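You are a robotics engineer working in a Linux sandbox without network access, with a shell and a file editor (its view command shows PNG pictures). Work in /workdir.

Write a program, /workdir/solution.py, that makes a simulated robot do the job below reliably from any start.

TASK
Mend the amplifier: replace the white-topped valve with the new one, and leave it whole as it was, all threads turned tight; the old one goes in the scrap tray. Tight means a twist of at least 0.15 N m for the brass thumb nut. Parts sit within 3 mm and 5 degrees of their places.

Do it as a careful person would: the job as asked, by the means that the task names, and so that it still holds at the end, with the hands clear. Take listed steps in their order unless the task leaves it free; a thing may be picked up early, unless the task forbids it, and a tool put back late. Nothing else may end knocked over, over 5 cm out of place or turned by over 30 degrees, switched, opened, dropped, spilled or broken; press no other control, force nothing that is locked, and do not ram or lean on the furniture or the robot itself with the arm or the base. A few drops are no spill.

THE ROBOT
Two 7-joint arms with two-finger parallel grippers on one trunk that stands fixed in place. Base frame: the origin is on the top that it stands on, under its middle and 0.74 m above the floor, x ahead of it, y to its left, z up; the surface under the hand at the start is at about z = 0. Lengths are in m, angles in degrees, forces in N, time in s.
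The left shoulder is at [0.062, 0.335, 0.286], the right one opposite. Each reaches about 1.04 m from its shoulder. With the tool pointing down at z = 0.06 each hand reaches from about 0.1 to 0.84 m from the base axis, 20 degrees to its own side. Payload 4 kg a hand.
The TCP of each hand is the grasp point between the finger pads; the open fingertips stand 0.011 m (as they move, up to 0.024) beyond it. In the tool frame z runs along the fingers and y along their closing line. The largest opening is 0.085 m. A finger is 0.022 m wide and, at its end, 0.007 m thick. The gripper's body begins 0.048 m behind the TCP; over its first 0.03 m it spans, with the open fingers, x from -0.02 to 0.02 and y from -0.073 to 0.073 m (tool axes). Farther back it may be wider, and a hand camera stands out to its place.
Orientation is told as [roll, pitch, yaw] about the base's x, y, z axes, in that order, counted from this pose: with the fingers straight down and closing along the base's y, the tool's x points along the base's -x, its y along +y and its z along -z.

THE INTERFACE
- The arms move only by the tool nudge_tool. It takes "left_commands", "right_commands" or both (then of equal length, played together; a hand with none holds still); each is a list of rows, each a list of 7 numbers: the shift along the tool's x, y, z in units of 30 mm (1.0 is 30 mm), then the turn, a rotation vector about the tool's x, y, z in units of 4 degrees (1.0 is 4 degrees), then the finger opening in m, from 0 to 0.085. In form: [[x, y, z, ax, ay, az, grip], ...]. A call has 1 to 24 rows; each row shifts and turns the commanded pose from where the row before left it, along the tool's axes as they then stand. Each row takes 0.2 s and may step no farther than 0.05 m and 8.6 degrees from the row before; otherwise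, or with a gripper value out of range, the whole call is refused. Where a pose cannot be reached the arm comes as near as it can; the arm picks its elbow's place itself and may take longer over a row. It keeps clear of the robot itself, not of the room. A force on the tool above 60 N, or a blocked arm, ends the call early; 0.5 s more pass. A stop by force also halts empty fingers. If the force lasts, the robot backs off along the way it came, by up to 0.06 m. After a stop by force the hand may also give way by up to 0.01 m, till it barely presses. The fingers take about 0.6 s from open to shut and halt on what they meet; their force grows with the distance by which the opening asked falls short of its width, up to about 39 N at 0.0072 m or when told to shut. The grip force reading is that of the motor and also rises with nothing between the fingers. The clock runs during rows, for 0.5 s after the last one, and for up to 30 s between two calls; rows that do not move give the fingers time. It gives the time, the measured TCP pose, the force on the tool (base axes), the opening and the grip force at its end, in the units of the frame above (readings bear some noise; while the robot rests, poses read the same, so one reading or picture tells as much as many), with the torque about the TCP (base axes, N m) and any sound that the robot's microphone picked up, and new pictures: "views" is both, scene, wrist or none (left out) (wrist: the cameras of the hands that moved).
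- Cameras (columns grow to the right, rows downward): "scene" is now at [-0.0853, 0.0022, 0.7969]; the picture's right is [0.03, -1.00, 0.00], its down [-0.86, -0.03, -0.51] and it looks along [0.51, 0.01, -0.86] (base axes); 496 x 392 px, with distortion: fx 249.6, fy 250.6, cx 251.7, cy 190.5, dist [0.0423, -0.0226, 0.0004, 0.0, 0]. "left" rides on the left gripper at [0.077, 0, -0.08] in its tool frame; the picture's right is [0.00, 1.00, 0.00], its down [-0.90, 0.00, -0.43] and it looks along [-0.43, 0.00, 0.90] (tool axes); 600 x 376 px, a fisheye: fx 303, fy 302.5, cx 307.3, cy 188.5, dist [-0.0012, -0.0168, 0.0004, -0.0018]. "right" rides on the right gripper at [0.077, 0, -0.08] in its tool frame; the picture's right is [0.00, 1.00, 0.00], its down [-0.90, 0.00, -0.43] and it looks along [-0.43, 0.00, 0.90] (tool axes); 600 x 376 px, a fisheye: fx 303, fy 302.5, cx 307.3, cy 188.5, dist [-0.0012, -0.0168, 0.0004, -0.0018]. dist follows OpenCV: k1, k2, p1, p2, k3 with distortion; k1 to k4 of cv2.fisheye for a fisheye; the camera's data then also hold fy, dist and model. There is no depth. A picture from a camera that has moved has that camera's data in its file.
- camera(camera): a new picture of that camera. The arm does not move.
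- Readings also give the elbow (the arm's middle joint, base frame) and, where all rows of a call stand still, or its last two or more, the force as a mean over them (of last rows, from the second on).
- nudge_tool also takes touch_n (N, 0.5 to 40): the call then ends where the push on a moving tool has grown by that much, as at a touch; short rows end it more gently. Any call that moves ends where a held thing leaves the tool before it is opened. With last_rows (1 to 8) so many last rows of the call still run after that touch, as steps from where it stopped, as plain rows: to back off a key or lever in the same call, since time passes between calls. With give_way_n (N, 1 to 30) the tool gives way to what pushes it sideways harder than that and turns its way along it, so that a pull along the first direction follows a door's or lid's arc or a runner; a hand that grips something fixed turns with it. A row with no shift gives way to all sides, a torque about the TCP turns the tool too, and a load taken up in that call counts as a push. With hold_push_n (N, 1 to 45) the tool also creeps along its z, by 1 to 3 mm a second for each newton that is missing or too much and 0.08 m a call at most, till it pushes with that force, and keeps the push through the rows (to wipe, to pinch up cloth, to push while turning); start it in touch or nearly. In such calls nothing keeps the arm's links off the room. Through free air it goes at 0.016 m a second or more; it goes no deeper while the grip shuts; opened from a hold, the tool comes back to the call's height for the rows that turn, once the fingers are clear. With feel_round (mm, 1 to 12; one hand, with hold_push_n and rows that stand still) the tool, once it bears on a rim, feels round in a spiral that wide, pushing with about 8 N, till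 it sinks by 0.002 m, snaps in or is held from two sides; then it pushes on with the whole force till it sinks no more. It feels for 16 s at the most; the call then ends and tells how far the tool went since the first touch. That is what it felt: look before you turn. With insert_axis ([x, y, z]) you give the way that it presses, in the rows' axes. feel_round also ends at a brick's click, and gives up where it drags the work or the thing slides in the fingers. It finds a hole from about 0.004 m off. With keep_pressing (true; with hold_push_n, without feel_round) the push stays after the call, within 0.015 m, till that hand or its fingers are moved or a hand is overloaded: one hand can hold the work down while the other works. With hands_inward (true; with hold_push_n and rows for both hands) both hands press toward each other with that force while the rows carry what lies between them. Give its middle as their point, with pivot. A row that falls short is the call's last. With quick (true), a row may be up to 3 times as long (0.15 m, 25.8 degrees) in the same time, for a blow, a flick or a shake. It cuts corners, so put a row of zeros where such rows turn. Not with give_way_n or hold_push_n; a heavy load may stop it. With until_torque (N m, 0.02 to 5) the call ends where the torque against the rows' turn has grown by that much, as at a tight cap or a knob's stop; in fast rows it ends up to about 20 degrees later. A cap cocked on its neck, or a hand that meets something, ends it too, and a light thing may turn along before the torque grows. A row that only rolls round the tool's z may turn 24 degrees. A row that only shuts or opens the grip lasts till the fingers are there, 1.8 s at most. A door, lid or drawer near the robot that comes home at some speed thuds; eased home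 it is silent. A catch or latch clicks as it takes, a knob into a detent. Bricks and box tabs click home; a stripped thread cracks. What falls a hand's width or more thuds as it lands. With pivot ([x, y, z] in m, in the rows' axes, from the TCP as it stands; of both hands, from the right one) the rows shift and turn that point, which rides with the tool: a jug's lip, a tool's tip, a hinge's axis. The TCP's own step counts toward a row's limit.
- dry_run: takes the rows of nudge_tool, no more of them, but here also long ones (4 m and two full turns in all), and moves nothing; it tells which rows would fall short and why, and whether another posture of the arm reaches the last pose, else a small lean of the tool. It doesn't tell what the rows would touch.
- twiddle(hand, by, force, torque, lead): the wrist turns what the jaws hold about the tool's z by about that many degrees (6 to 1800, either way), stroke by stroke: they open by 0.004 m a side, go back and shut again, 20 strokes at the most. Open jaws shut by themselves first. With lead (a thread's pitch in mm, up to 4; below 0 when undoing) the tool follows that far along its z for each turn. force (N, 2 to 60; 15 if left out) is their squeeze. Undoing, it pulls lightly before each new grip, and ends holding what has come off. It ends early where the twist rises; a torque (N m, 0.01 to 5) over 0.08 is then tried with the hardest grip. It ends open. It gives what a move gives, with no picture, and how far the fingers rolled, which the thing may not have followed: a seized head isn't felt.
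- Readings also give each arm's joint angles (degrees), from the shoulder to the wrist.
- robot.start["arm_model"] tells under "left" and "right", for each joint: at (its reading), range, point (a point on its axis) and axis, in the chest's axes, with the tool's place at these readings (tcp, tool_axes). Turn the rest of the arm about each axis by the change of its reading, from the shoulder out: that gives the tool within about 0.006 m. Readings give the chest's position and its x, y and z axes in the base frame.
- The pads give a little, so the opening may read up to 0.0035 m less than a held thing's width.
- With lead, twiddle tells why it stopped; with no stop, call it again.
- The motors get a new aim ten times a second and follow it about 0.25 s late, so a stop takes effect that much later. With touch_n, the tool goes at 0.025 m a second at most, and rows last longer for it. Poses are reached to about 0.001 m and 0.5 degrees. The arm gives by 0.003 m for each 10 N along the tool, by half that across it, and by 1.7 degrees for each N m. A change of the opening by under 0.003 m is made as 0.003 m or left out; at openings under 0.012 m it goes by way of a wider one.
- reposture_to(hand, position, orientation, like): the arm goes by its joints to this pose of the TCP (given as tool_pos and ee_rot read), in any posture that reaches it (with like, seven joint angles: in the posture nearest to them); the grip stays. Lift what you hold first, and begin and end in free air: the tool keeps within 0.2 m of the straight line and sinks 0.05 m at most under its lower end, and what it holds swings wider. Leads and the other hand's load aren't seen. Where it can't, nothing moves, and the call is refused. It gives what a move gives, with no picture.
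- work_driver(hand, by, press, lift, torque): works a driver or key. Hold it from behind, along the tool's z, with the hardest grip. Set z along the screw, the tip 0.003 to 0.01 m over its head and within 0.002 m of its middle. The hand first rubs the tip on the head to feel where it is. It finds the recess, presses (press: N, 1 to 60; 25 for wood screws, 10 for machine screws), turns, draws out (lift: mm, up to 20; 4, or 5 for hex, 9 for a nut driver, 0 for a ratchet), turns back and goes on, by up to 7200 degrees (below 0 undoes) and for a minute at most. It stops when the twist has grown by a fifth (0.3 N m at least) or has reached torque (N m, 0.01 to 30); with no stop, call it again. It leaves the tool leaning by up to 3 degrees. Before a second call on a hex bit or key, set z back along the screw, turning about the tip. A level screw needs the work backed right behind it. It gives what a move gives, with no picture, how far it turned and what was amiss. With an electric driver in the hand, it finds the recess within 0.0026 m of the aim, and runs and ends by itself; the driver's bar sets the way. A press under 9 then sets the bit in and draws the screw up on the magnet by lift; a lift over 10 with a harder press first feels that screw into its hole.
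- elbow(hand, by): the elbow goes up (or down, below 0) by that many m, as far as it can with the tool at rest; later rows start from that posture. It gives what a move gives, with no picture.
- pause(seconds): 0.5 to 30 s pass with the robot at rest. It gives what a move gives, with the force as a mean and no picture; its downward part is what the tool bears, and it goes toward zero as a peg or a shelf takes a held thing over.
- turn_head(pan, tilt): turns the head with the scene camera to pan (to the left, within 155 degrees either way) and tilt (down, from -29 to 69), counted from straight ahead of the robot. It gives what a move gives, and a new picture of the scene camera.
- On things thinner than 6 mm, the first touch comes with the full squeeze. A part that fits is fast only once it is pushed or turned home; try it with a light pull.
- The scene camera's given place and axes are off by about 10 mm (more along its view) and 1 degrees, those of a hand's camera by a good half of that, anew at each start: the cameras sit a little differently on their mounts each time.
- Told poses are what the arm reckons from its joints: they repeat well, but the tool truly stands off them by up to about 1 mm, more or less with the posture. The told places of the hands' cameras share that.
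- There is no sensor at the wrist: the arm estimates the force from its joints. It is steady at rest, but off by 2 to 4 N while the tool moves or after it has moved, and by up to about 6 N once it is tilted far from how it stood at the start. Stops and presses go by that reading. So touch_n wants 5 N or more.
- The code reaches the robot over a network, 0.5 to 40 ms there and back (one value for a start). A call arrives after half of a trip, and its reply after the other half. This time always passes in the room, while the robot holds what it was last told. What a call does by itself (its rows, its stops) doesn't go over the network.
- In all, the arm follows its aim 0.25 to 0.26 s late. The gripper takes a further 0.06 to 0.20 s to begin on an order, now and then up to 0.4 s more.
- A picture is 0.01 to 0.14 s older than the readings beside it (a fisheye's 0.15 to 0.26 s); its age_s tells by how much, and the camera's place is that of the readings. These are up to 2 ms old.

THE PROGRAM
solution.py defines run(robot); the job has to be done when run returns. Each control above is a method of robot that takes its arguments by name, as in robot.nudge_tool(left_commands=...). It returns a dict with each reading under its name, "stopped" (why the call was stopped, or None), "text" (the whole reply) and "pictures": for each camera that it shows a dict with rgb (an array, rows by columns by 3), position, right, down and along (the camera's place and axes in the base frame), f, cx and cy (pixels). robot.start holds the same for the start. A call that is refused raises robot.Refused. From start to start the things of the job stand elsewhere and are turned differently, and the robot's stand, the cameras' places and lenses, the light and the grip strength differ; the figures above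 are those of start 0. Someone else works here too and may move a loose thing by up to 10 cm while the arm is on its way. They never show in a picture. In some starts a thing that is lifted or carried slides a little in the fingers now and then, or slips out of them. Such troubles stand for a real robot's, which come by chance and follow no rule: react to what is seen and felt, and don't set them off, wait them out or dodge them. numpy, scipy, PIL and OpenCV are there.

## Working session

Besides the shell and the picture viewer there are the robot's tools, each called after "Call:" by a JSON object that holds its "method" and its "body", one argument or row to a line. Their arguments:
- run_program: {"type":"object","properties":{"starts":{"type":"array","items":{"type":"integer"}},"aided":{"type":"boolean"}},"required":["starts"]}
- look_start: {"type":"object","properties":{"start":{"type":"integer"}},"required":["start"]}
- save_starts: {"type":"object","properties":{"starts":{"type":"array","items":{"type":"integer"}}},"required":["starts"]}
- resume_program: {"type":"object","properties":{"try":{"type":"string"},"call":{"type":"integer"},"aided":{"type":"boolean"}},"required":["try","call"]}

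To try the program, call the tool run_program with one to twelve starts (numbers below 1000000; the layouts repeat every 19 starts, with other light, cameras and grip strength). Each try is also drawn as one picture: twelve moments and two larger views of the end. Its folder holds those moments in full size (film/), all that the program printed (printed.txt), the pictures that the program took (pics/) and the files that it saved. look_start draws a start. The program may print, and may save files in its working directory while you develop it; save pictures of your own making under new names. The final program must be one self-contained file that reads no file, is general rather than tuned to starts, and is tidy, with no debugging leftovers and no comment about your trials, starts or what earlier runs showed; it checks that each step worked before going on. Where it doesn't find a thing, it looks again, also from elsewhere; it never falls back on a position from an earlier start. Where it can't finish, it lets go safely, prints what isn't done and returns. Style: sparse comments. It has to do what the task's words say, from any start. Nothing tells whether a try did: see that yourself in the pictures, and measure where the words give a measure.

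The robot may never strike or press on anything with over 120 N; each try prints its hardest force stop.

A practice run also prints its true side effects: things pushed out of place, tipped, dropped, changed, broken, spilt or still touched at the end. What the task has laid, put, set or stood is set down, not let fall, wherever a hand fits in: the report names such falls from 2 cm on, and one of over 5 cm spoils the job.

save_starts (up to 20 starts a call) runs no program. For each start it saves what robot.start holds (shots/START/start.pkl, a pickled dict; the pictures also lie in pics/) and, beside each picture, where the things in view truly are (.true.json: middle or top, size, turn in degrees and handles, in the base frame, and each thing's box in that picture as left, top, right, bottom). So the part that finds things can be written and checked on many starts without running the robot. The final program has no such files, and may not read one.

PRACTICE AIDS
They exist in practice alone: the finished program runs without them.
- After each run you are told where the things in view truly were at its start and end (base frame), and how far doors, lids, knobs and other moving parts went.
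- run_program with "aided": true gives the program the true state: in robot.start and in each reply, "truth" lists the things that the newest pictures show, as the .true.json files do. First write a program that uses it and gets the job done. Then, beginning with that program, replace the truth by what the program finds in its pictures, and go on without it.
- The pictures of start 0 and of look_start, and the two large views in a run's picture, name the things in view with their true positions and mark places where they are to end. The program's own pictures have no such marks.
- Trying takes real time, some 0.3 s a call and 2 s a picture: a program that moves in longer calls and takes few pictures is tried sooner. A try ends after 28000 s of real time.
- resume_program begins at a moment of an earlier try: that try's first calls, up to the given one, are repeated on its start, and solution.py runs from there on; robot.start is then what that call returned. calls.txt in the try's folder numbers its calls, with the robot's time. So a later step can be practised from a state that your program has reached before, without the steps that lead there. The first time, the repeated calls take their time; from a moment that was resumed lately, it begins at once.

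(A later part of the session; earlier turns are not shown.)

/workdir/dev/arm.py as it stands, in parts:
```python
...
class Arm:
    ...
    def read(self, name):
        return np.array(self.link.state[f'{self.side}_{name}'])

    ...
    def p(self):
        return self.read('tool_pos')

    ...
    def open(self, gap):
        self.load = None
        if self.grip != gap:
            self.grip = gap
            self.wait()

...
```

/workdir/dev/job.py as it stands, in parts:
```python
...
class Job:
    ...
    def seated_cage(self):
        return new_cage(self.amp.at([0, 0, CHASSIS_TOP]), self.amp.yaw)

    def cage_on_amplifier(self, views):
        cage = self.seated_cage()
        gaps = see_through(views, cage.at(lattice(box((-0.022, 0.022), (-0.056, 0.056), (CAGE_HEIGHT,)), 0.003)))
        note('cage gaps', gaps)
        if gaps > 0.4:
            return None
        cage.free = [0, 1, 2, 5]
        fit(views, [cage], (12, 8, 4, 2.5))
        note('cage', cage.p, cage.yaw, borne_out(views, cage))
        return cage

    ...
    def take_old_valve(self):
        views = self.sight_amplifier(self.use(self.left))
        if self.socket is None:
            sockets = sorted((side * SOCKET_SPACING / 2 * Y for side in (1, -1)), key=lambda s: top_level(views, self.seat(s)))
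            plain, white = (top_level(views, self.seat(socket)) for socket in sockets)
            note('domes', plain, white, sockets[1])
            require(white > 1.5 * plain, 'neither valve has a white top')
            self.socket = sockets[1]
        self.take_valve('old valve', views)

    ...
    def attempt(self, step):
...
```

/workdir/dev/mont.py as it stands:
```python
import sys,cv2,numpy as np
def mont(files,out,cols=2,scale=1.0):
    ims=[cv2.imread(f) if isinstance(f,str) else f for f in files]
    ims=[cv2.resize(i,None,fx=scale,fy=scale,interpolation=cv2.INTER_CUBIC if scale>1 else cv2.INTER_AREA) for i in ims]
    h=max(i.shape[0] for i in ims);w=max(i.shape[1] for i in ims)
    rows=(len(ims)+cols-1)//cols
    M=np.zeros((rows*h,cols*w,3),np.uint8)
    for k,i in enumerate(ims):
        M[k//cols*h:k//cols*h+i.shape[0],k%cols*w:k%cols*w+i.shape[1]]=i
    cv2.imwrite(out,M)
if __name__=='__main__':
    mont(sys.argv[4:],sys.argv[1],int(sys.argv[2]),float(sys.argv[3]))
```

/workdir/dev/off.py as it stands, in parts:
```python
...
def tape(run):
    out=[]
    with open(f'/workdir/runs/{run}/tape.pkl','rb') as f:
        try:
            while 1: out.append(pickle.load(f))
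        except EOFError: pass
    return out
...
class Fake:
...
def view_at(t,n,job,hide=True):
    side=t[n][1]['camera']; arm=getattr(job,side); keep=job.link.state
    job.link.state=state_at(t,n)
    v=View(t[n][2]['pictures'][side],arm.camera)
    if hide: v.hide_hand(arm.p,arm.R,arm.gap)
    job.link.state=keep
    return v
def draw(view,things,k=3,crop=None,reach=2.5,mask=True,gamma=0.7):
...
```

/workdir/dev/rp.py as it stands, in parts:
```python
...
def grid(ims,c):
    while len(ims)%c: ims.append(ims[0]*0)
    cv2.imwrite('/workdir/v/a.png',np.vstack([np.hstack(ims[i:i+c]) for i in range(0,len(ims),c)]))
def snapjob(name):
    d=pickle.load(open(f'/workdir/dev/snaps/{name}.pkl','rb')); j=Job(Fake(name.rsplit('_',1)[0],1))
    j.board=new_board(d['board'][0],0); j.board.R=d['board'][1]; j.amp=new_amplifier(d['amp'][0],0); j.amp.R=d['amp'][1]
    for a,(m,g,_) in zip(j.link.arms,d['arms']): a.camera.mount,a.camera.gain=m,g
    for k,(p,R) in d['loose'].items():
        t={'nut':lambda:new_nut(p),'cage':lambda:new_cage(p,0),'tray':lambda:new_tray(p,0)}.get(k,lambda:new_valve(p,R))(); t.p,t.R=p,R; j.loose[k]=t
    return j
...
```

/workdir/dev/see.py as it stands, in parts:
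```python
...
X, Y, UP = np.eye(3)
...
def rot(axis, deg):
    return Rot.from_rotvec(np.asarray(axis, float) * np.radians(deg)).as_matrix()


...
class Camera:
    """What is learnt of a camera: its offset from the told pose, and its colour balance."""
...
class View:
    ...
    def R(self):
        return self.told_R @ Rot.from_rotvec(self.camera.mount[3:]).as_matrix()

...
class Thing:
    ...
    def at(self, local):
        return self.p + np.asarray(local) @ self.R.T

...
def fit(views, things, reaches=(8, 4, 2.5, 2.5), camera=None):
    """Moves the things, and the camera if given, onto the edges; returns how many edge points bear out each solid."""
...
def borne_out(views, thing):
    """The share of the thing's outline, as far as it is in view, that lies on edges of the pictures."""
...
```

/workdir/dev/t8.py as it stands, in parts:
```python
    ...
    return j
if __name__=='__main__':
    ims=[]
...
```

```bash
cd /workdir; cat dev/wrap.py dev/rp.py dev/lg.sh dev/snap.py dev/stats.py /tmp/ed.py dev/e17.py dev/e18.py dev/t29.py dev/t30.py dev/mk.sh
```

```text
# ======== dev wrapper
import pickle as _pk, sys as _sys, os as _os, time as _time, traceback as _tb
np.set_printoptions(precision=4, suppress=True, linewidth=200)
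_log = open('log.txt', 'w', buffering=1)
def note(*a): print(*a, file=_log)
_F = lambda v, k=1, d=1: '[' + ','.join(f'{x * k:.{d}f}' for x in v) + ']'
class _Rec:
    def __init__(s, robot, replay=None, upto=0):
        s.robot, s.Refused, s.n, s.seen = robot, robot.Refused, 0, {}
        s.tape = []
        if replay:
            with open(replay, 'rb') as f:
                try:
                    while len(s.tape) <= upto: s.tape.append(_pk.load(f))
                except EOFError: pass
        s.start = s.tape[0] if s.tape else robot.start
        s.out = open('tape.pkl', 'wb'); _pk.dump(s.start, s.out)
        s.truth(s.start)
    def truth(s, r):
        for t in r.get('truth') or []:
            if 'centre' not in t or 'leaflet' in t['name']: continue
            name = t['name']
            if name == 'valve' and 'good' in s.seen and np.linalg.norm(np.subtract(t['centre'], s.seen['good'][0])) < 0.012: name = 'good'
            elif name == 'valve' and 'good' not in s.seen and t['centre'][2] > 0.08: name = 'good'
            v = (t['centre'], t['yaw'], t['tilt'])
            if s.seen.get(name) != v: note('        T', name, _F(v[0], 1000, 0), v[1], v[2])
            s.seen[name] = v
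    def __getattr__(s, name):
        def call(**kw):
            if name != 'dry_run': s.n += 1
            if s.n < len(s.tape) and name != 'dry_run':
                old, _, r = s.tape[s.n]
                if old != name: raise SystemExit(f'replay: call {s.n} is {name}, tape has {old}')
            else:
                r = getattr(s.robot, name)(**kw)
            if name == 'dry_run': return r
            _pk.dump((name, kw, r), s.out); s.out.flush()
            side = kw.get('hand') or kw.get('camera') or ('left' if 'left_commands' in kw else 'right')
            f = _sys._getframe(1); path = []
            while f:
                if f.f_code.co_name not in ('call', 'follow', 'line', 'run', '_run', '<module>', '<lambda>', 'attempt') and f.f_code.co_filename == call.__code__.co_filename: path.append(f.f_code.co_name)
                f = f.f_back
            opts = {k: (_F(v, 1, 0) if k == 'like' else v) for k, v in kw.items() if 'commands' not in k and k not in ('hand', 'camera', 'position', 'orientation')}
            rows = len(kw.get(side + '_commands', []))
            line = f'{s.n} {r.get("clock", "")} {".".join(path[::-1][-4:])} {side[0].upper()}{rows or ""} {opts or ""}'
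            if name != 'camera' and side + '_tool_pos' in r:
                g = lambda k: r[side + '_' + k]
                extra = [x for x in r['text'].split('\n') if not x.startswith(('left_', 'right_', 'chest', 'head', 'clock', 'hardest')) and 'joints allow' not in x]
                line += f' {_F(g("tool_pos"), 1000)} {_F(g("ee_rot"))} F{_F(g("ft_force"))} g{g("finger_gap") * 1000:.1f} q{_F(g("joint angles"), 1, 0)} ' + ' | '.join(extra)
            note(line); s.truth(r)
            return r
        return call
_run = run
def run(robot):
    rec = _Rec(robot, *globals().get('REPLAY', ()))
    try: globals().get('experiment', _run)(rec)
    except Exception:
        note(_tb.format_exc()); print(_tb.format_exc()[-300:])
    note('cpu', _time.process_time())
def restored(robot, name):
    d = _pk.load(open(f'/workdir/dev/snaps/{name}.pkl', 'rb')); job = Job(robot)
    def thing(kind, pose):
        t = {'nut': lambda: new_nut(pose[0]), 'cage': lambda: new_cage(pose[0], 0), 'tray': lambda: new_tray(pose[0], 0), 'board': lambda: new_board(pose[0], 0),
             'amp': lambda: new_amplifier(pose[0], 0)}.get(kind, lambda: new_valve(*pose))()
        t.p, t.R = pose[0].copy(), pose[1].copy()
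        return t
    job.board, job.amp = thing('board', d['board']), thing('amp', d['amp'])
    job.__dict__.update(d['plain']); job.loose = {k: thing(k, v) for k, v in d['loose'].items()}
    for arm, (mount, gain, load) in zip(job.link.arms, d['arms']):
        arm.camera.mount, arm.camera.gain, arm.grip = mount, gain, 0.0 if load else round(arm.gap, 3)
        arm.load = load and Load(load[0], thing(load[0], load[1]), load[2])
    return job
def next_case():
    q = open('/workdir/dev/cases.txt').read().split('\n'); open('/workdir/dev/cases.txt', 'w').write('\n'.join(q[1:]))
    print('case', q[0]); return eval(q[0])
# replay helpers: the job object of a run as it stood at a call, using that run's own solution
exec(open('/workdir/dev/off.py').read())
import os,glob
note=lambda *a:None
def job_at(run,n):
    src=open(f'/workdir/runs/{run}/solution.py').read() if os.path.exists(f'/workdir/runs/{run}/solution.py') else open(f'/workdir/dev/hist/{run[:3]}.py').read()
    g={'note':lambda *a:None,'print':lambda *a:None}; exec(src.split('# ======== dev wrapper')[0],g)
    old=g['Job'](Fake(run,n))
    try:
        for st in ['survey','remove_nut','remove_cage','scrap_old_valve','fit_new_valve','square_new_valve','refit_cage','refit_nut','finish','withdraw']:
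            if hasattr(old,st): old.attempt(getattr(old,st))
    except End: pass
    j=Job(Fake(run,n)); j.link.state=old.link.state
    j.board=new_board(old.board.p,old.board.yaw); j.amp=new_amplifier(old.amp.p,old.amp.yaw)
    for k in ('socket','cage_grip','nut_out'): setattr(j,k,getattr(old,k))
    def conv(name,t):
        new={'nut':lambda:new_nut(t.p),'cage':lambda:new_cage(t.p,0),'tray':lambda:new_tray(t.p,0)}.get(name,lambda:new_valve(t.p,t.R))()
        new.p,new.R=t.p,t.R
        return new
    j.loose={k:conv(k,t) for k,t in old.loose.items()}
    for a,b in zip(j.link.arms,old.link.arms):
        a.camera.mount,a.camera.gain=b.camera.mount,b.camera.gain
        if b.load: a.load=Load(b.load.name,conv(b.load.name,b.load.thing),b.load.width)
    return j
def look_at(run,n,j=None):
    t=tape(run); j=j or job_at(run,n-1); arm=getattr(j,t[n][1]['camera']); j.link.state=state_at(t,n)
    v=view_at(t,n,j)
    return j,(v.without([arm.carried]) if arm.load else v)
def grid(ims,c):
    while len(ims)%c: ims.append(ims[0]*0)
    cv2.imwrite('/workdir/v/a.png',np.vstack([np.hstack(ims[i:i+c]) for i in range(0,len(ims),c)]))
def snapjob(name):
    d=pickle.load(open(f'/workdir/dev/snaps/{name}.pkl','rb')); j=Job(Fake(name.rsplit('_',1)[0],1))
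    j.board=new_board(d['board'][0],0); j.board.R=d['board'][1]; j.amp=new_amplifier(d['amp'][0],0); j.amp.R=d['amp'][1]
    for a,(m,g,_) in zip(j.link.arms,d['arms']): a.camera.mount,a.camera.gain=m,g
    for k,(p,R) in d['loose'].items():
        t={'nut':lambda:new_nut(p),'cage':lambda:new_cage(p,0),'tray':lambda:new_tray(p,0)}.get(k,lambda:new_valve(p,R))(); t.p,t.R=p,R; j.loose[k]=t
    return j
def wire(im,v,thing,k,boxes,col=(0,255,0)):
    for b in boxes:
        lo,hi=b.min(0),b.max(0)
        for i in range(3):
            for s in itertools.product((0,1),repeat=2):
                a=np.zeros(3); o=[x for x in range(3) if x!=i]
                for x,ss in zip(o,s): a[x]=(lo,hi)[ss][x]
                pts=np.repeat(a[None],12,0); pts[:,i]=np.linspace(lo[i],hi[i],12)
                cv2.polylines(im,[np.round((v.project(thing.at(pts))+0.5)*k-0.5).astype(np.int32)],False,col,1)
#!/bin/bash
# lg.sh run [from to] : notes only, or the calls from..to
f=/workdir/runs/$1/log.txt
if [ -z "$2" ]; then awk '/^[0-9]+ /{n=$1; if ($0 ~ /heard|left the tool|above 60|blocked/) print substr($0,1,60) " ..." substr($0,length($0)-60); next} /^        T/{next} {print "[" n "] " $0}' $f | cut -c1-200
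else awk -v a=$2 -v b=$3 '/^[0-9]+ /{n=$1} n>=a && n<=b' $f | sed -e 's/the force on the tool changed by as much as was.*/TOUCH/' -e 's/ q\[[^]]*\]//' | cut -c1-${4:-210}; fi
exec(open('/workdir/dev/rp.py').read())
run,n=sys.argv[1],int(sys.argv[2]); j=job_at(run,n)
P=lambda t:(t.p,t.R)
d=dict(board=P(j.board),amp=P(j.amp),plain={k:getattr(j,k) for k in ('socket','cage_grip','nut_out')},loose={k:P(t) for k,t in j.loose.items()},
       arms=[(a.camera.mount,a.camera.gain,a.load and (a.load.name,P(a.load.thing),a.load.width)) for a in j.link.arms])
pickle.dump(d,open(f'/workdir/dev/snaps/{run}_{n}.pkl','wb')); print(d['loose'].keys(),d['plain'],[a[2] for a in d['arms']])
import sys,re,glob,numpy as np,collections
D=collections.defaultdict(list)
num=lambda l:[float(x) for x in re.findall(r'-?\d+\.?\d*(?:e-?\d+)?',l.replace('float32','').replace('float64',''))]
for pat in sys.argv[1:]:
  for f in sorted(glob.glob(f'/workdir/runs/{pat}*/log.txt')):
    L=open(f).read().split('\n'); ctx=''; best=None; run=f.split('/')[-2]
    for l in L:
        if re.match(r'\d+ ',l): ctx=l; continue
        v=num(l); add=lambda k,x:D[k].append((x,run+':'+ctx.split(' ')[0]))
        if l.startswith('best ['): best=v[4]
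        elif l.startswith('found '): add('share '+re.match(r'found ([a-z ]+)',l)[1],best)
        elif l.startswith('amp ['): add('share amp',best)
        elif l.startswith('valve ['): add('share valve close',best)
        elif l.startswith('close ['):
            k='tray' if 'scrap' in ctx else 'cage' if 'cage' in ctx else 'nut'
            add('close shift '+k,np.hypot(v[0],v[1])*1000); add('close share '+k,v[-1])
        elif l.startswith('cage gaps'): add('gaps on' if v[0]<0.35 else 'gaps off',v[0])
        elif l.startswith('cage ['): add('cage z',v[2]*1000)
        elif l.startswith('nut ['): add('nut on' if v[-1]>0.4 else 'nut off',v[-1])
        elif l.startswith('domes'): add('dome ratio',v[1]/v[0]); add('dome white',v[1])
        elif l.startswith('red behind'): add('behind stands' if v[0]<0.3 else 'behind empty',v[0])
        elif l.startswith('top level'): add(re.match(r'[a-z ]+',l)[0],v[0])
        elif l.startswith('dark in'): add('dark in tray',v[0])
        elif l.startswith('amp still'): add('amp still',v[0])
        elif l.startswith('nut out'): add('nut out',v[0])
        elif l.startswith('lying place'): add('lying place',v[0])
        elif l.startswith('ridge'): add('ridge seated' if 'key_error' in ctx else 'ridge held',v[0])
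        elif l.startswith('held'): add('held support',num(l.split('] ')[2])[-2] if 0 else num(l)[-5])
        elif l.startswith('calibrate'): add('cal board',v[0]); add('cal chassis',v[1]); add('cal nut',v[3])
for k in sorted(D):
    x=sorted(D[k]); print(f'{k:22s} n={len(x):3d} min {x[0][0]:.2f} ({x[0][1]}) 10% {x[len(x)//10][0]:.2f} med {x[len(x)//2][0]:.2f} max {x[-1][0]:.2f} ({x[-1][1]})')
import re
def edit(path, pairs):
    s=open(path).read()
    for a,b in pairs:
        assert s.count(a)==1, (s.count(a), a[:80])
        s=s.replace(a,b)
    open(path,'w').write(s)
def between(path, a, b):
    s=open(path).read(); i=s.index(a); j=s.index(b,i+1)
    return s[i:j]

def experiment(robot):
    q = open('/workdir/dev/cases.txt').read().split('\n'); open('/workdir/dev/cases.txt', 'w').write('\n'.join(q[1:]))
    dx, dy, z, turn = eval(q[0]); print('case', q[0])
    job = Job(robot); arm = job.left; arm.grip = 0.0
    arm.line(np.r_[arm.aim_p[:2], z], step=0.025)
    p0, R0, d = arm.aim_p, arm.aim_R, np.array([dx, dy, 0]); n = int(np.linalg.norm(d) / 0.014) + 1
    rows = []
    for k in range(n + 3):
        rows.append(np.r_[(R0 @ rot(UP, turn * k)).T @ d / n / 0.03, 0, 0, turn / 4, 0.0 if k < n - 1 else 0.032].tolist())
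    job.link.call('nudge_tool', left_commands=rows); arm.sync(); arm.grip = 0.044
    arm.line(np.r_[arm.aim_p[:2], 0.26])
    r = job.link.call('pause', seconds=3); r = job.link.call('camera', camera='scene'); r2 = job.link.call('camera', camera='left')
    t = [t for t in r['truth'] + r2['truth'] if 'nut' in t['name']]
    if t:
        print('nut', t[0]['centre'], t[0]['yaw'], t[0]['tilt'])
        job.look_round(arm, np.array(t[0]['centre'])); job.look_round(arm, np.array(t[0]['centre']), wrists=(0, 165))

def experiment(robot):
    job = restored(robot, '026_start105_105'); job.left.load = None; job.left.grip = 0.044; job.nut_out = 6.0
    job.loose['nut'] = new_nut(job.amp.at([0, 0, 0.17]))
    print(job.attempt(job.refit_nut), job.attempt(job.withdraw))
exec(open('/workdir/dev/rp.py').read())
ims=[]
for snap,ns in (('052_start116_121',(118,121)),('052_start120_127',(116,119,135,138,151,154))):
    j=snapjob(snap); run=snap.rsplit('_',1)[0]; t=tape(run)
    for n in ns:
        v=view_at(t,n,j); ims.append(draw(v,[j.seated_cage()],k=2,crop=(j.amp.at([0,0,0.125]),112),gamma=1))
grid(ims,4)
exec(open('/workdir/dev/rp.py').read())
j=snapjob('052_start116_121'); t=tape('052_start116')
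print([a.camera.gain for a in j.link.arms])
pics=[i for i,x in enumerate(t) if i and x[0]=='camera']; print(pics[:20])
ims=[]
for n in pics[3:5]+pics[7:14]+pics[14:16]+[118]:
    v=view_at(t,n,j); raw=v.raw.astype(np.uint8)[...,::-1].copy()
    _,uv,nn=edges(v,j.board,BOARD,2.5)
    for q in uv: cv2.circle(raw,tuple(int(x) for x in q),2,(0,0,255),-1)
    if len(uv): print(n,len(uv),[np.median(sample(v.raw,uv+k*nn),0) for k in (-6,6)])
    ims.append(raw)
grid(ims,3)
#!/bin/bash
cd /workdir; cat "$@" > solution.py
```

```bash
cd /workdir; cat dev/off.py; dev/lg.sh 052_start120 | head -80; dev/lg.sh 052_start120 120 160 230
```

```text
import sys,pickle,cv2,numpy as np
sys.path.insert(0,'/workdir/dev')
from mont import mont
np.set_printoptions(precision=4,suppress=True,linewidth=200)
note=print
for _f in ('see','arm','job'): exec(compile(open(f'/workdir/dev/{_f}.py').read(),_f+'.py','exec'))
def tape(run):
    out=[]
    with open(f'/workdir/runs/{run}/tape.pkl','rb') as f:
        try:
            while 1: out.append(pickle.load(f))
        except EOFError: pass
    return out
class End(BaseException): pass
class Fake:
    class Refused(Exception): pass
    def __init__(s,run,upto=10**9):
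        s.t=tape(run); s.start=s.t[0]; s.n=0; s.upto=upto
    def __getattr__(s,name):
        def call(**kw):
            s.n+=1
            if s.n>=len(s.t) or s.n>s.upto: raise End
            if s.t[s.n][0]!=name: print('mismatch',s.n,name,s.t[s.n][0]); raise End
            return s.t[s.n][2]
        return call
def state_at(t,n):
    st=dict(t[0])
    for c in t[1:n+1]: st.update(c[2])
    return st
def view_at(t,n,job,hide=True):
    side=t[n][1]['camera']; arm=getattr(job,side); keep=job.link.state
    job.link.state=state_at(t,n)
    v=View(t[n][2]['pictures'][side],arm.camera)
    if hide: v.hide_hand(arm.p,arm.R,arm.gap)
    job.link.state=keep
    return v
def draw(view,things,k=3,crop=None,reach=2.5,mask=True,gamma=0.7):
    im=np.clip(view.raw*view.camera.gain,0,255); im=(255*(im/255)**gamma).astype(np.uint8)[...,::-1].copy()
    if mask: im[view.open==0]=im[view.open==0]//2+np.uint8([0,0,60])
    im=cv2.resize(im,None,fx=k,fy=k,interpolation=cv2.INTER_CUBIC)
    P=lambda q:tuple(int(x) for x in np.round((q+0.5)*k-0.5))
    for t in things:
        for s in t.solids:
            for q in view.project(t.at(s.outline((view.t-t.p)@t.R)[0])): cv2.circle(im,P(q),1,(0,0,255),-1)
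            for q in edges(view,t,s,reach)[1]: cv2.circle(im,P(q),1,(0,255,0),-1)
    if crop is not None:
        c,r=crop; x,y=P(view.project(np.array(c))); r*=k
        im=cv2.copyMakeBorder(im,r,r,r,r,0)[max(y,0):max(y,0)+2*r,max(x,0):max(x,0)+2*r]
    return im
[25] best [ 0.2486 -0.0102  0.0325 -0.0838] [0.34 0.33 0.16]
[25] calibrate [566, 345, 6, 101] [ 0.22   -0.0101  0.    ] -0.13746795019995084 [ 0.2199 -0.0102  0.145 ] [-0.0014 -0.0014  0.0122  0.0022  0.0057  0.0015]
[49] best [ 0.2496 -0.01    0.0325 -0.0165] [0.37 0.37 0.24]
[49] calibrate [562, 405, 15, 148] [ 0.221 -0.01   0.   ] -0.023794836595645623 [ 0.2206 -0.0103  0.145 ] [ 0.0005 -0.003   0.0004 -0.0039  0.005   0.0049]
[49] best [0.1847 0.1965 0.0165 0.1446] [0.7  0.7  0.7  0.69 0.69 0.69 0.5  0.5  0.5 ]
[49] valve spots [0.05, 0.06, 0.12, 0.05]
[49] best None []
[49] valve spots [0.92, 0.9, 0.96, 0.03]
[49] best [   0.2774   -0.2126    0.0247 -137.7834] [0.44]
[49] top level new valve 39.4235725402832
[58] best [ 0.2495 -0.01    0.0325  0.1136] [0.36 0.36 0.36 0.36 0.36 0.36]
[58] amp [ 0.221 -0.01   0.   ] 0.11235159871067603 [0.4  0.32]
[58] nut [ 0.221  -0.0105  0.1459] 0.7692307692307693 0.8461538461538461
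[101] best pose nut 8.537736462515938e-08 ('left', array([ 0.3274, -0.2496,  0.0355]), array([ 0.,  0., -1.]), np.float64(-65.49806430954145), 0.038)
[119] best [ 0.2497 -0.0103  0.0325  0.063 ] [0.35 0.35 0.35 0.35 0.35 0.35]
[119] amp [ 0.2212 -0.0103  0.    ] 0.06341468231231673 [0.32 0.4 ]
[119] cage gaps 0.09343883240585464
[119] cage [ 0.2213 -0.0105  0.0667] -0.03586511573203455 0.3898305084745763
126 269.0 remove_cage.take_cage.back_off.move L8  [221.3,-10 ...ing left the tool; the commanded pose is now the measured one
[126] TROUBLE the cage slipped out of the left hand
[138] best [ 0.2497 -0.0103  0.0325  0.0448] [0.32 0.32 0.32 0.32 0.32 0.32]
[138] amp [ 0.2212 -0.0103  0.    ] 0.044282141136803455 [0.3  0.34]
[138] cage gaps 0.12417105795313539
[138] cage [ 0.2194 -0.0099  0.0679] -0.8925395283356896 0.3675496688741722
143 298.5 remove_cage.take_cage.reach_for.feel L4 {'touch_n' ...pose now lies on the row's line, as far along as the tool got
[143] TROUBLE the fingers met something beside the cage
144 299.8 recover L4  [220.8,-9.6,214.3] [0.1,0.0,90.2] F[0. ...2] F[0.4,-1.6,-2.6] g68.0 q[66,15,3,107,-1,58,26] heard: snap
[154] best [ 0.2499 -0.0104  0.0325  0.0771] [0.31 0.31 0.31 0.31 0.31 0.31]
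[154] amp [ 0.2214 -0.0105  0.    ] 0.07649184336250858 [0.31 0.32]
[154] cage gaps 0.17889204814210294
[154] cage [ 0.2233 -0.0095  0.057 ] 0.2619517291342672 0.25077399380804954
158 325.0 remove_cage.take_cage.reach_for.feel L10 {'touch_n ...pose now lies on the row's line, as far along as the tool got
159 326.0 remove_cage.take_cage.reach_for.feel L6 {'touch_n' ...pose now lies on the row's line, as far along as the tool got
[159] TROUBLE the fingers met something beside the cage
[170] best [ 0.2498 -0.0103  0.0325  0.1191] [0.3 0.3 0.3 0.3 0.3 0.3]
[170] amp [ 0.2213 -0.0104  0.    ] 0.11876093403602028 [0.29 0.31]
[170] cage gaps 0.16311433831689812
[170] cage [ 0.2226 -0.0107  0.0565] 0.16739312038066023 0.26851851851851855
174 351.5 remove_cage.take_cage.reach_for.feel L10 {'touch_n ...pose now lies on the row's line, as far along as the tool got
175 352.6 remove_cage.take_cage.reach_for.feel L6 {'touch_n' ...pose now lies on the row's line, as far along as the tool got
[175] TROUBLE the fingers met something beside the cage
[186] best [ 0.2497 -0.0103  0.0325  0.0568] [0.31 0.31 0.31 0.31 0.31 0.31]
[186] amp [ 0.2212 -0.0103  0.    ] 0.055967404816911606 [0.3  0.31]
[186] cage gaps 0.1641759173274522
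[186] cage [ 0.2214 -0.01    0.0642] 0.44084332924448066 0.28391167192429023
[192] TROUBLE the fingers met something beside the cage
[203] best [ 0.2499 -0.0103  0.0325  0.1075] [0.3 0.3 0.3 0.3 0.3 0.3]
[203] amp [ 0.2214 -0.0103  0.    ] 0.10624190330589872 [0.29 0.31]
[203] cage gaps 0.15038947423879248
[203] cage [ 0.222 -0.01   0.063] 0.4695959406803329 0.2870662460567823
[208] TROUBLE the fingers met something beside the cage
[212] cpu 22.260316464
120 257.5 take_cage.reach_for.open.wait L1  [221.1,-10.4,209.1] [0.1,0.1,-154.9] F[0.9,-2.3,-3.6] g68.3 
121 261.1 take_cage.reach_for.cross.travel L15  [221.3,-10.3,208.9] [-0.1,-0.1,90.0] F[3.5,-0.2,0.0] g68.3 
122 261.8 take_cage.reach_for.cross.travel L1  [221.4,-10.7,195.7] [0.0,-0.1,90.2] F[1.5,-2.1,2.2] g68.3 
123 264.3 remove_cage.take_cage.reach_for.feel L10 {'touch_n': 7} [221.1,-10.5,145.7] [-0.1,-0.1,90.2] F[2.4,-1.6,0.2] g68.3 
124 265.8 take_cage.take.shut.wait L1  [221.1,-10.5,145.7] [0.0,-0.1,90.2] F[0.9,-2.7,1.2] g50.0 
125 267.3 remove_cage.take_cage.back_off.move L5  [220.8,-10.7,166.3] [-0.1,-0.1,90.2] F[2.9,-3.1,-1.8] g50.0 
        T black valve cage [221,-11,126] -90.0 0
126 269.0 remove_cage.take_cage.back_off.move L8  [221.3,-10.4,235.1] [-0.2,0.2,90.2] F[3.6,-4.3,-4.0] g8.2 stopped in row 7 (left hand): the held thing left the tool; the commanded pose is now the measured one
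        T black valve cage [223,-11,120] -91.0 12
TROUBLE the cage slipped out of the left hand
127 270.1 recover.open.wait L1  [221.3,-10.4,234.8] [-0.1,0.1,90.2] F[1.5,-3.8,-2.9] g20.1 
128 271.5 recover L4  [220.7,-9.3,285.5] [-0.2,0.2,90.2] F[0.4,-3.8,-3.1] g20.1 
129 272.6 recover.open.wait L1  [220.7,-9.3,285.3] [-0.2,0.2,90.2] F[0.5,-3.9,-3.3] g43.9 
130 275.5 free_spot.look_round.cross.travel L8  [319.7,190.3,240.3] [-0.1,-0.2,150.7] F[1.0,-3.1,-0.5] g43.9 
131 276.6 free_spot.look_round.look.picture R {'seconds': 0.5} [213.1,-272.7,775.0] [-40.0,-41.5,71.6] F[-3.1,0.9,-0.5] g85.3 
132  free_spot.look_round.look.picture L 
133 281.3 sight_amplifier.look_round.cross.travel L17  [221.1,-9.8,209.9] [0.1,-0.2,25.1] F[2.8,-1.7,-0.1] g43.9 
134 282.4 sight_amplifier.look_round.look.picture R {'seconds': 0.5} [213.1,-272.7,775.0] [-40.0,-41.5,71.6] F[-3.1,1.0,-0.4] g85.3 
135  sight_amplifier.look_round.look.picture L 
136 287.8 sight_amplifier.look_round.cross.travel L24  [221.1,-10.3,209.7] [0.0,0.1,-154.9] F[2.3,-3.0,-1.4] g43.9 
137 288.8 sight_amplifier.look_round.look.picture R {'seconds': 0.5} [213.1,-272.7,775.0] [-40.0,-41.5,71.6] F[-3.1,1.0,-0.5] g85.3 
138  sight_amplifier.look_round.look.picture L 
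best [ 0.2497 -0.0103  0.0325  0.0448] [0.32 0.32 0.32 0.32 0.32 0.32]
amp [ 0.2212 -0.0103  0.    ] 0.044282141136803455 [0.3  0.34]
cage gaps 0.12417105795313539
cage [ 0.2194 -0.0099  0.0679] -0.8925395283356896 0.3675496688741722
139 290.9 take_cage.reach_for.open.wait L1  [221.3,-10.3,209.8] [0.0,0.1,-155.1] F[2.3,-3.0,-1.6] g68.0 
140 294.4 take_cage.reach_for.cross.travel L15  [221.2,-9.7,209.9] [0.0,0.0,90.0] F[1.7,-1.7,-2.4] g68.0 
141 295.2 take_cage.reach_for.cross.travel L1  [221.1,-10.1,196.1] [0.1,-0.1,90.1] F[0.2,-0.5,0.3] g68.0 
142 297.4 remove_cage.take_cage.reach_for.feel L10 {'touch_n': 7} [222.6,-10.7,165.1] [0.0,-0.1,90.1] F[1.3,-2.4,0.1] g68.0 stopped in row 9 (left hand): TOUCH
        T black valve cage [228,-12,117] -90.0 18
143 298.5 remove_cage.take_cage.reach_for.feel L4 {'touch_n': 7} [221.6,-10.6,165.0] [-0.4,0.1,90.2] F[2.0,-4.1,-1.7] g68.0 heard: pop | stopped in row 3 (left hand): TOUCH
        T black valve cage [228,-12,117] -90.0 19
        T white-topped valve [222,-44,97] -90.0 0
TROUBLE the fingers met something beside the cage
144 299.8 recover L4  [220.8,-9.6,214.3] [0.1,0.0,90.2] F[0.4,-1.6,-2.6] g68.0 heard: snap
        T white-topped valve [221,-44,97] -90.0 0
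145 300.8 look_round.cross.rise.move L2  [220.9,-9.6,240.1] [0.1,0.0,90.2] F[1.1,-2.5,-3.2] g68.0 
146 303.7 free_spot.look_round.cross.travel L8  [320.6,189.9,239.1] [0.1,-0.4,150.5] F[0.4,-2.8,-1.1] g68.0 
147 304.7 free_spot.look_round.look.picture R {'seconds': 0.5} [213.1,-272.7,775.0] [-40.0,-41.5,71.6] F[-3.1,1.0,-0.5] g85.3 
148  free_spot.look_round.look.picture L 
149 309.5 sight_amplifier.look_round.cross.travel L17  [220.8,-9.3,208.6] [0.2,0.1,24.7] F[1.8,-1.4,-0.9] g68.0 
150 310.5 sight_amplifier.look_round.look.picture R {'seconds': 0.5} [213.1,-272.7,775.0] [-40.0,-41.5,71.6] F[-3.1,1.0,-0.5] g85.3 
151  sight_amplifier.look_round.look.picture L 
152 315.9 sight_amplifier.look_round.cross.travel L24  [221.5,-9.6,208.8] [-0.3,-0.5,-155.3] F[1.1,-4.0,-2.8] g68.0 
153 316.9 sight_amplifier.look_round.look.picture R {'seconds': 0.5} [213.1,-272.7,775.0] [-40.0,-41.5,71.6] F[-3.1,1.0,-0.5] g85.3 
154  sight_amplifier.look_round.look.picture L 
best [ 0.2499 -0.0104  0.0325  0.0771] [0.31 0.31 0.31 0.31 0.31 0.31]
amp [ 0.2214 -0.0105  0.    ] 0.07649184336250858 [0.31 0.32]
cage gaps 0.17889204814210294
cage [ 0.2233 -0.0095  0.057 ] 0.2619517291342672 0.25077399380804954
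155 321.5 take_cage.reach_for.cross.travel L15  [223.1,-8.6,208.9] [0.4,-0.2,89.9] F[1.1,-1.0,-1.3] g68.0 
156 322.3 take_cage.reach_for.cross.travel L1  [223.1,-8.9,187.3] [0.4,-0.3,89.9] F[1.1,-3.2,1.1] g68.0 
157 323.0 reach_for.cross.travel.arrive L1  [223.3,-9.4,188.4] [-0.1,-0.1,90.5] F[0.7,-2.4,-1.9] g68.0 
158 325.0 remove_cage.take_cage.reach_for.feel L10 {'touch_n': 7} [224.0,-10.2,163.6] [-0.2,-0.1,90.4] F[2.0,-4.6,-1.7] g68.0 heard: pop, pop | stopped in row 7 (left hand): TOUCH
        T black valve cage [228,-12,116] -90.0 20
        T good [221,24,97] -90.0 1
        T white-topped valve [221,-44,97] -90.0 1
159 326.0 remove_cage.take_cage.reach_for.feel L6 {'touch_n': 7} [224.0,-9.8,164.1] [-0.5,0.1,90.4] F[1.4,-3.4,0.3] g68.0 heard: snap, snap | stopped in row 2 (left hand): TOUCH
        T black valve cage [227,-12,117] -90.0 19
        T good [221,24,97] -90.0 0
        T white-topped valve [221,-44,97] -90.0 0
TROUBLE the fingers met something beside the cage
160 327.3 recover L4  [223.3,-8.9,213.5] [0.0,0.0,90.4] F[0.9,-1.0,-2.1] g68.0 
```

```bash
cd /workdir; cat > dev/t31.py <<'E'
exec(open('/workdir/dev/rp.py').read())
ims=[]
cases=[('052_start120_127',(116,119)),('052_start120_127',(135,138)),('052_start120_127',(151,154))]
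for r in ('052_start113_133','052_start119_134'):
    t=tape(r.rsplit('_',1)[0]); n0=int(r.rsplit('_',1)[1])
    pics=[i for i,x in enumerate(t) if i>n0 and x[0]=='camera'][:3]; print(r,pics)
    cases.append((r,tuple(pics[1:])))
for snap,ns in cases:
    j=snapjob(snap); run=snap.rsplit('_',1)[0]; t=tape(run)
    views=[view_at(t,n,j) for n in ns]
    tr=[x for x in t[ns[-1]][2]['truth'] if 'cage' in x['name']][0]; print(run,ns,'true',tr['centre'],tr['yaw'],tr['tilt'])
    opts=[]
    for tilt in (0,-10,10,-20,20):
      for lift in (0.0,0.014):
        c=j.seated_cage(); c.free=list(range(6))
        mid=c.middle+lift*UP; c.R=rot(j.amp.R[:,1],tilt)@c.R; c.p=mid-0.04*c.R[:,2]+0.02*np.sin(np.radians(tilt))*j.amp.R[:,0]
        fit(views,[c],(12,8,4,2.5)); opts.append(c)
        print('  ',tilt,lift,c.middle*1000,np.degrees(np.arcsin(c.R[:2,2])),round(c.yaw,1),round(borne_out(views,c),2))
    c=max(opts,key=lambda c:borne_out(views,c))
    for v in views: ims.append(draw(v,[c],k=2,crop=(j.amp.at([0,0,0.125]),112),gamma=1))
grid(ims,4)
E
python dev/t31.py
```

```text
052_start113_133 [138, 141, 144]
052_start119_134 [138, 141, 144]
052_start120 (116, 119) true [0.221, -0.01, 0.105] -90.0 0
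   0 0.0 [222.6415 -10.2811 106.9108] [-3.0766 -0.4512] -0.1 0.48
   0 0.014 [222.6638 -10.2861 106.9095] [-3.1327 -0.4397] -0.1 0.48
   -10 0.0 [222.6561 -10.2785 106.9282] [-3.0899 -0.4599] -0.1 0.48
   -10 0.014 [222.6633 -10.2854 106.9104] [-3.1316 -0.4401] -0.1 0.48
   10 0.0 [222.6419 -10.2804 106.9107] [-3.0847 -0.4496] -0.1 0.48
   10 0.014 [224.0258 -11.8255 111.2959] [1.0313 0.6771] 0.5 0.28
   -20 0.0 [215.5229  -9.8532 106.547 ] [-3.4023 -1.3198] -0.3 0.22
   -20 0.014 [213.4932 -14.5031 112.7019] [-11.5735   8.3941] 1.0 0.17
   20 0.0 [232.5784 -14.7155 100.9884] [12.158  5.183] -2.6 0.27
   20 0.014 [226.5169 -11.3744 106.3464] [2.7412 1.5458] -0.5 0.25
052_start120 (135, 138) true [0.223, -0.011, 0.12] -91.0 12
   0 0.0 [223.0959 -11.0615 121.4565] [11.6171  1.2167] -1.3 0.6
   0 0.014 [223.1042 -11.0622 121.4678] [11.6309  1.2206] -1.3 0.6
   -10 0.0 [220.6159 -10.8266 111.5399] [3.0289 2.6548] -0.3 0.47
   -10 0.014 [222.9602 -11.0619 121.5771] [11.4015  1.2627] -1.4 0.6
   10 0.0 [223.0906 -11.0596 121.4254] [11.5798  1.2154] -1.3 0.6
   10 0.014 [223.1044 -11.0615 121.4709] [11.6348  1.2202] -1.3 0.6
   -20 0.0 [212.604  -12.3227  95.3024] [-6.0275 -3.369 ] -4.8 0.29
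   -20 0.014 [212.6775  -9.0349 121.1524] [-16.6083  -1.2219] -0.8 0.29
   20 0.0 [223.1071 -11.0554 121.4798] [11.6417  1.2063] -1.3 0.6
   20 0.014 [225.8893 -11.2767 121.1143] [17.7763  1.0297] -1.2 0.5
052_start120 (151, 154) true [0.228, -0.012, 0.117] -90.0 19
   0 0.0 [224.6422 -12.3217 106.1607] [5.6931 3.3564] -0.6 0.37
   0 0.014 [224.6365 -12.3211 106.1623] [5.7111 3.3202] -0.6 0.37
   -10 0.0 [218.6945 -11.0624 105.8142] [-4.2156  5.5104] -0.3 0.33
   -10 0.014 [221.1581 -11.5697 106.5734] [-0.0943  4.5305] -0.6 0.33
   10 0.0 [227.601  -10.2626 106.7766] [11.9624 -5.451 ] 2.6 0.35
   10 0.014 [228.0443 -12.1279 118.4845] [18.5506 -0.3231] 0.5 0.68
   -20 0.0 [215.0128  -6.007  107.9179] [-14.7594  -7.9113] -0.2 0.28
   -20 0.014 [215.8264  -7.9633 119.627 ] [-19.7032  -7.8114] -0.9 0.28
   20 0.0 [228.0446 -12.1278 118.4852] [18.5539 -0.3247] 0.5 0.68
   20 0.014 [228.0446 -12.1274 118.4858] [18.5537 -0.3209] 0.5 0.68
052_start113 (141, 144) true [0.224, -0.01, 0.12] -83.0 9
   0 0.0 [223.2461 -10.0264 121.6691] [ 8.1588 -3.0954] 7.9 0.62
   0 0.014 [223.2766  -9.9822 121.6173] [ 8.0312 -3.1039] 7.9 0.63
   -10 0.0 [218.7275  -6.2755 110.2487] [-1.1804 -6.2163] 5.6 0.38
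   -10 0.014 [216.5124 -13.4754 117.0484] [-5.3822  5.8664] 3.1 0.28
   10 0.0 [223.2673  -9.9724 121.6417] [ 8.0805 -3.1207] 7.9 0.61
   10 0.014 [223.2717  -9.9803 121.626 ] [ 8.0484 -3.1082] 7.9 0.63
   -20 0.0 [214.8061  -3.1801 103.3369] [-5.785  -9.1381] 3.2 0.31
   -20 0.014 [211.8584 -13.1525 111.8277] [-12.2257   8.2749] 4.3 0.31
   20 0.0 [227.7375 -12.4175 114.1288] [17.1896 -7.5039] 9.2 0.38
   20 0.014 [223.3118  -9.8242 122.0246] [ 8.7611 -3.2856] 7.6 0.59
052_start119 (141, 144) true [0.32, -0.01, 0.12] -90.0 7
   0 0.0 [317.8998  -9.1176 113.4878] [-0.3474 -0.8973] 0.0 0.56
   0 0.014 [320.2195  -9.2456 122.3094] [ 6.437  -0.9456] 0.1 0.55
   -10 0.0 [317.8524  -8.5642 113.1334] [-0.8125 -2.0502] -0.5 0.57
   -10 0.014 [317.9529  -8.5708 113.4011] [-0.6111 -2.0375] -0.5 0.57
   10 0.0 [320.3266  -9.329  112.0282] [ 3.413  -0.6105] 0.0 0.43
   10 0.014 [320.2177  -9.247  122.2986] [ 6.4299 -0.9485] 0.1 0.55
   -20 0.0 [316.422   -8.5965 109.5434] [-3.0018 -2.2957] -0.9 0.56
   -20 0.014 [312.3239  -8.4571 112.378 ] [-10.7592  -2.1508] -0.6 0.4
   20 0.0 [328.3716 -10.2569 106.583 ] [17.3548 -0.4533] -0.0 0.35
   20 0.014 [326.7788  -9.6498 122.9412] [20.5132 -0.4296] 0.2 0.36
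```

View /workdir/v/a.png

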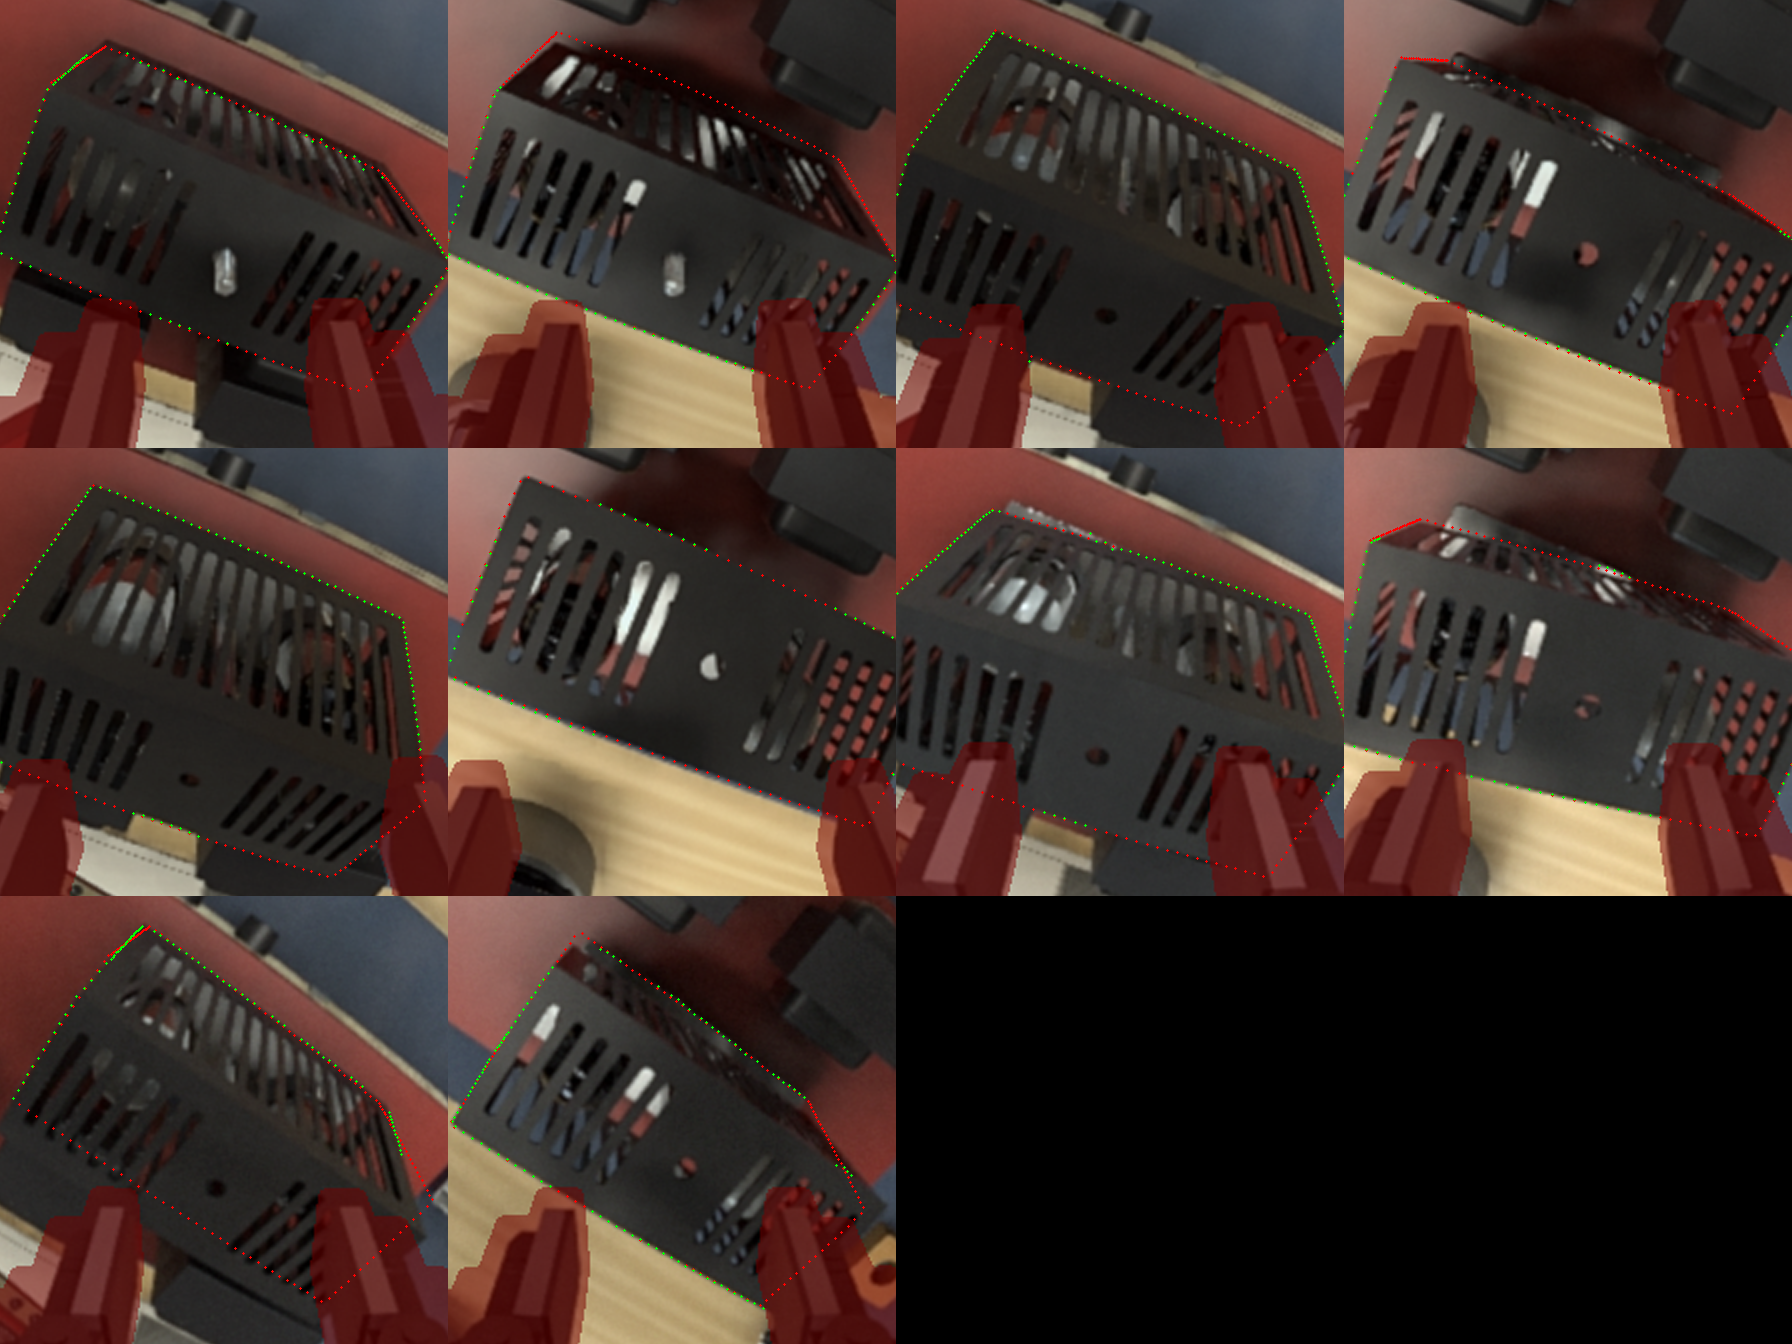

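```bash
cd /workdir; cat > dev/coll.py <<'E'
# collects (views, job state) at each call of a given Job method while replaying a run with its own program
exec(open('/workdir/dev/rp.py').read())
def replay(run,hooks):
    src=open(f'/workdir/dev/hist/{run[:3]}.py').read()
    g={'note':lambda *a:None,'print':lambda *a:None}; exec(src.split('# ======== dev wrapper')[0],g)
    fake=Fake(run); old=g['Job'](fake)
    for name,h in hooks.items():
        def mk(name=name,h=h,f=getattr(old,name)):
            def w(*a,**k):
                r=f(*a,**k); h(old,fake,a,r); return r
            return w
        setattr(old,name,mk())
    try:
        for st in ['survey','remove_nut','remove_cage','scrap_old_valve','fit_new_valve','square_new_valve','refit_cage','refit_nut','finish','withdraw']:
            if hasattr(old,st) and not old.attempt(getattr(old,st)): break
    except End: pass
def pack(v): return dict(raw=v.raw.astype(np.uint8),told_R=v.told_R,told_t=v.told_t,f=v.f,c=v.c,dist=v.dist,fisheye=v.fisheye,open=v.open,mount=v.camera.mount.copy(),gain=v.camera.gain.copy())
def unpack(d):
    v=View.__new__(View); v.__dict__.update({k:x for k,x in d.items() if k not in('mount','gain')}); v.raw=d['raw'].astype(np.float32); v.camera=Camera(d['gain']); v.camera.mount=d['mount']; return v
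def truth(fake,name):
    for n in range(fake.n,0,-1):
        for x in fake.t[n][2].get('truth') or []:
            if name in x['name'] and 'centre' in x: return x
if __name__=='__main__':
    out=[]
    for run in sys.argv[2:]:
        def h(old,fake,a,r): out.append(dict(kind='amp',run=run,n=fake.n,views=[pack(v) for v in a[0]],amp=(old.amp.p.copy(),old.amp.yaw),true=truth(fake,'cage')))
        def h2(old,fake,a,r): out.append(dict(kind=a[0],run=run,n=fake.n,views=[pack(v) for v in a[1]],near=a[2],amp=(old.amp.p.copy(),old.amp.yaw),board=(old.board.p.copy(),old.board.yaw),
               loose={k:(t.p.copy(),t.R.copy()) for k,t in old.loose.items()},true=truth(fake,{'new valve':'valve','old valve':'white'}.get(a[0],a[0])),found=r and (r.p.copy(),r.R.copy())))
        replay(run,{'cage_on_amplifier':h,'spot':h2}); print(run,len(out),flush=True)
    pickle.dump(out,open(sys.argv[1],'wb'))
E
mkdir -p dev/data; (python dev/coll.py dev/data/a.pkl 052_start11{0,1,2,3,4,5} > /tmp/a.out 2>&1 &) ; python dev/coll.py dev/data/b.pkl 052_start11{6,7,8,9} 052_start12{0,1}; sleep 20; cat /tmp/a.out; df -h /workdir | tail -1
```

```text
052_start116 57
052_start117 70
052_start118 81
mismatch 234 reposture_to nudge_tool
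052_start119 89
052_start120 98
052_start121 109
052_start110 11
052_start111 22
052_start112 37
052_start113 58
052_start114 71
052_start115 85
/dev/vda        252G  6.1G   76G   8% /
```

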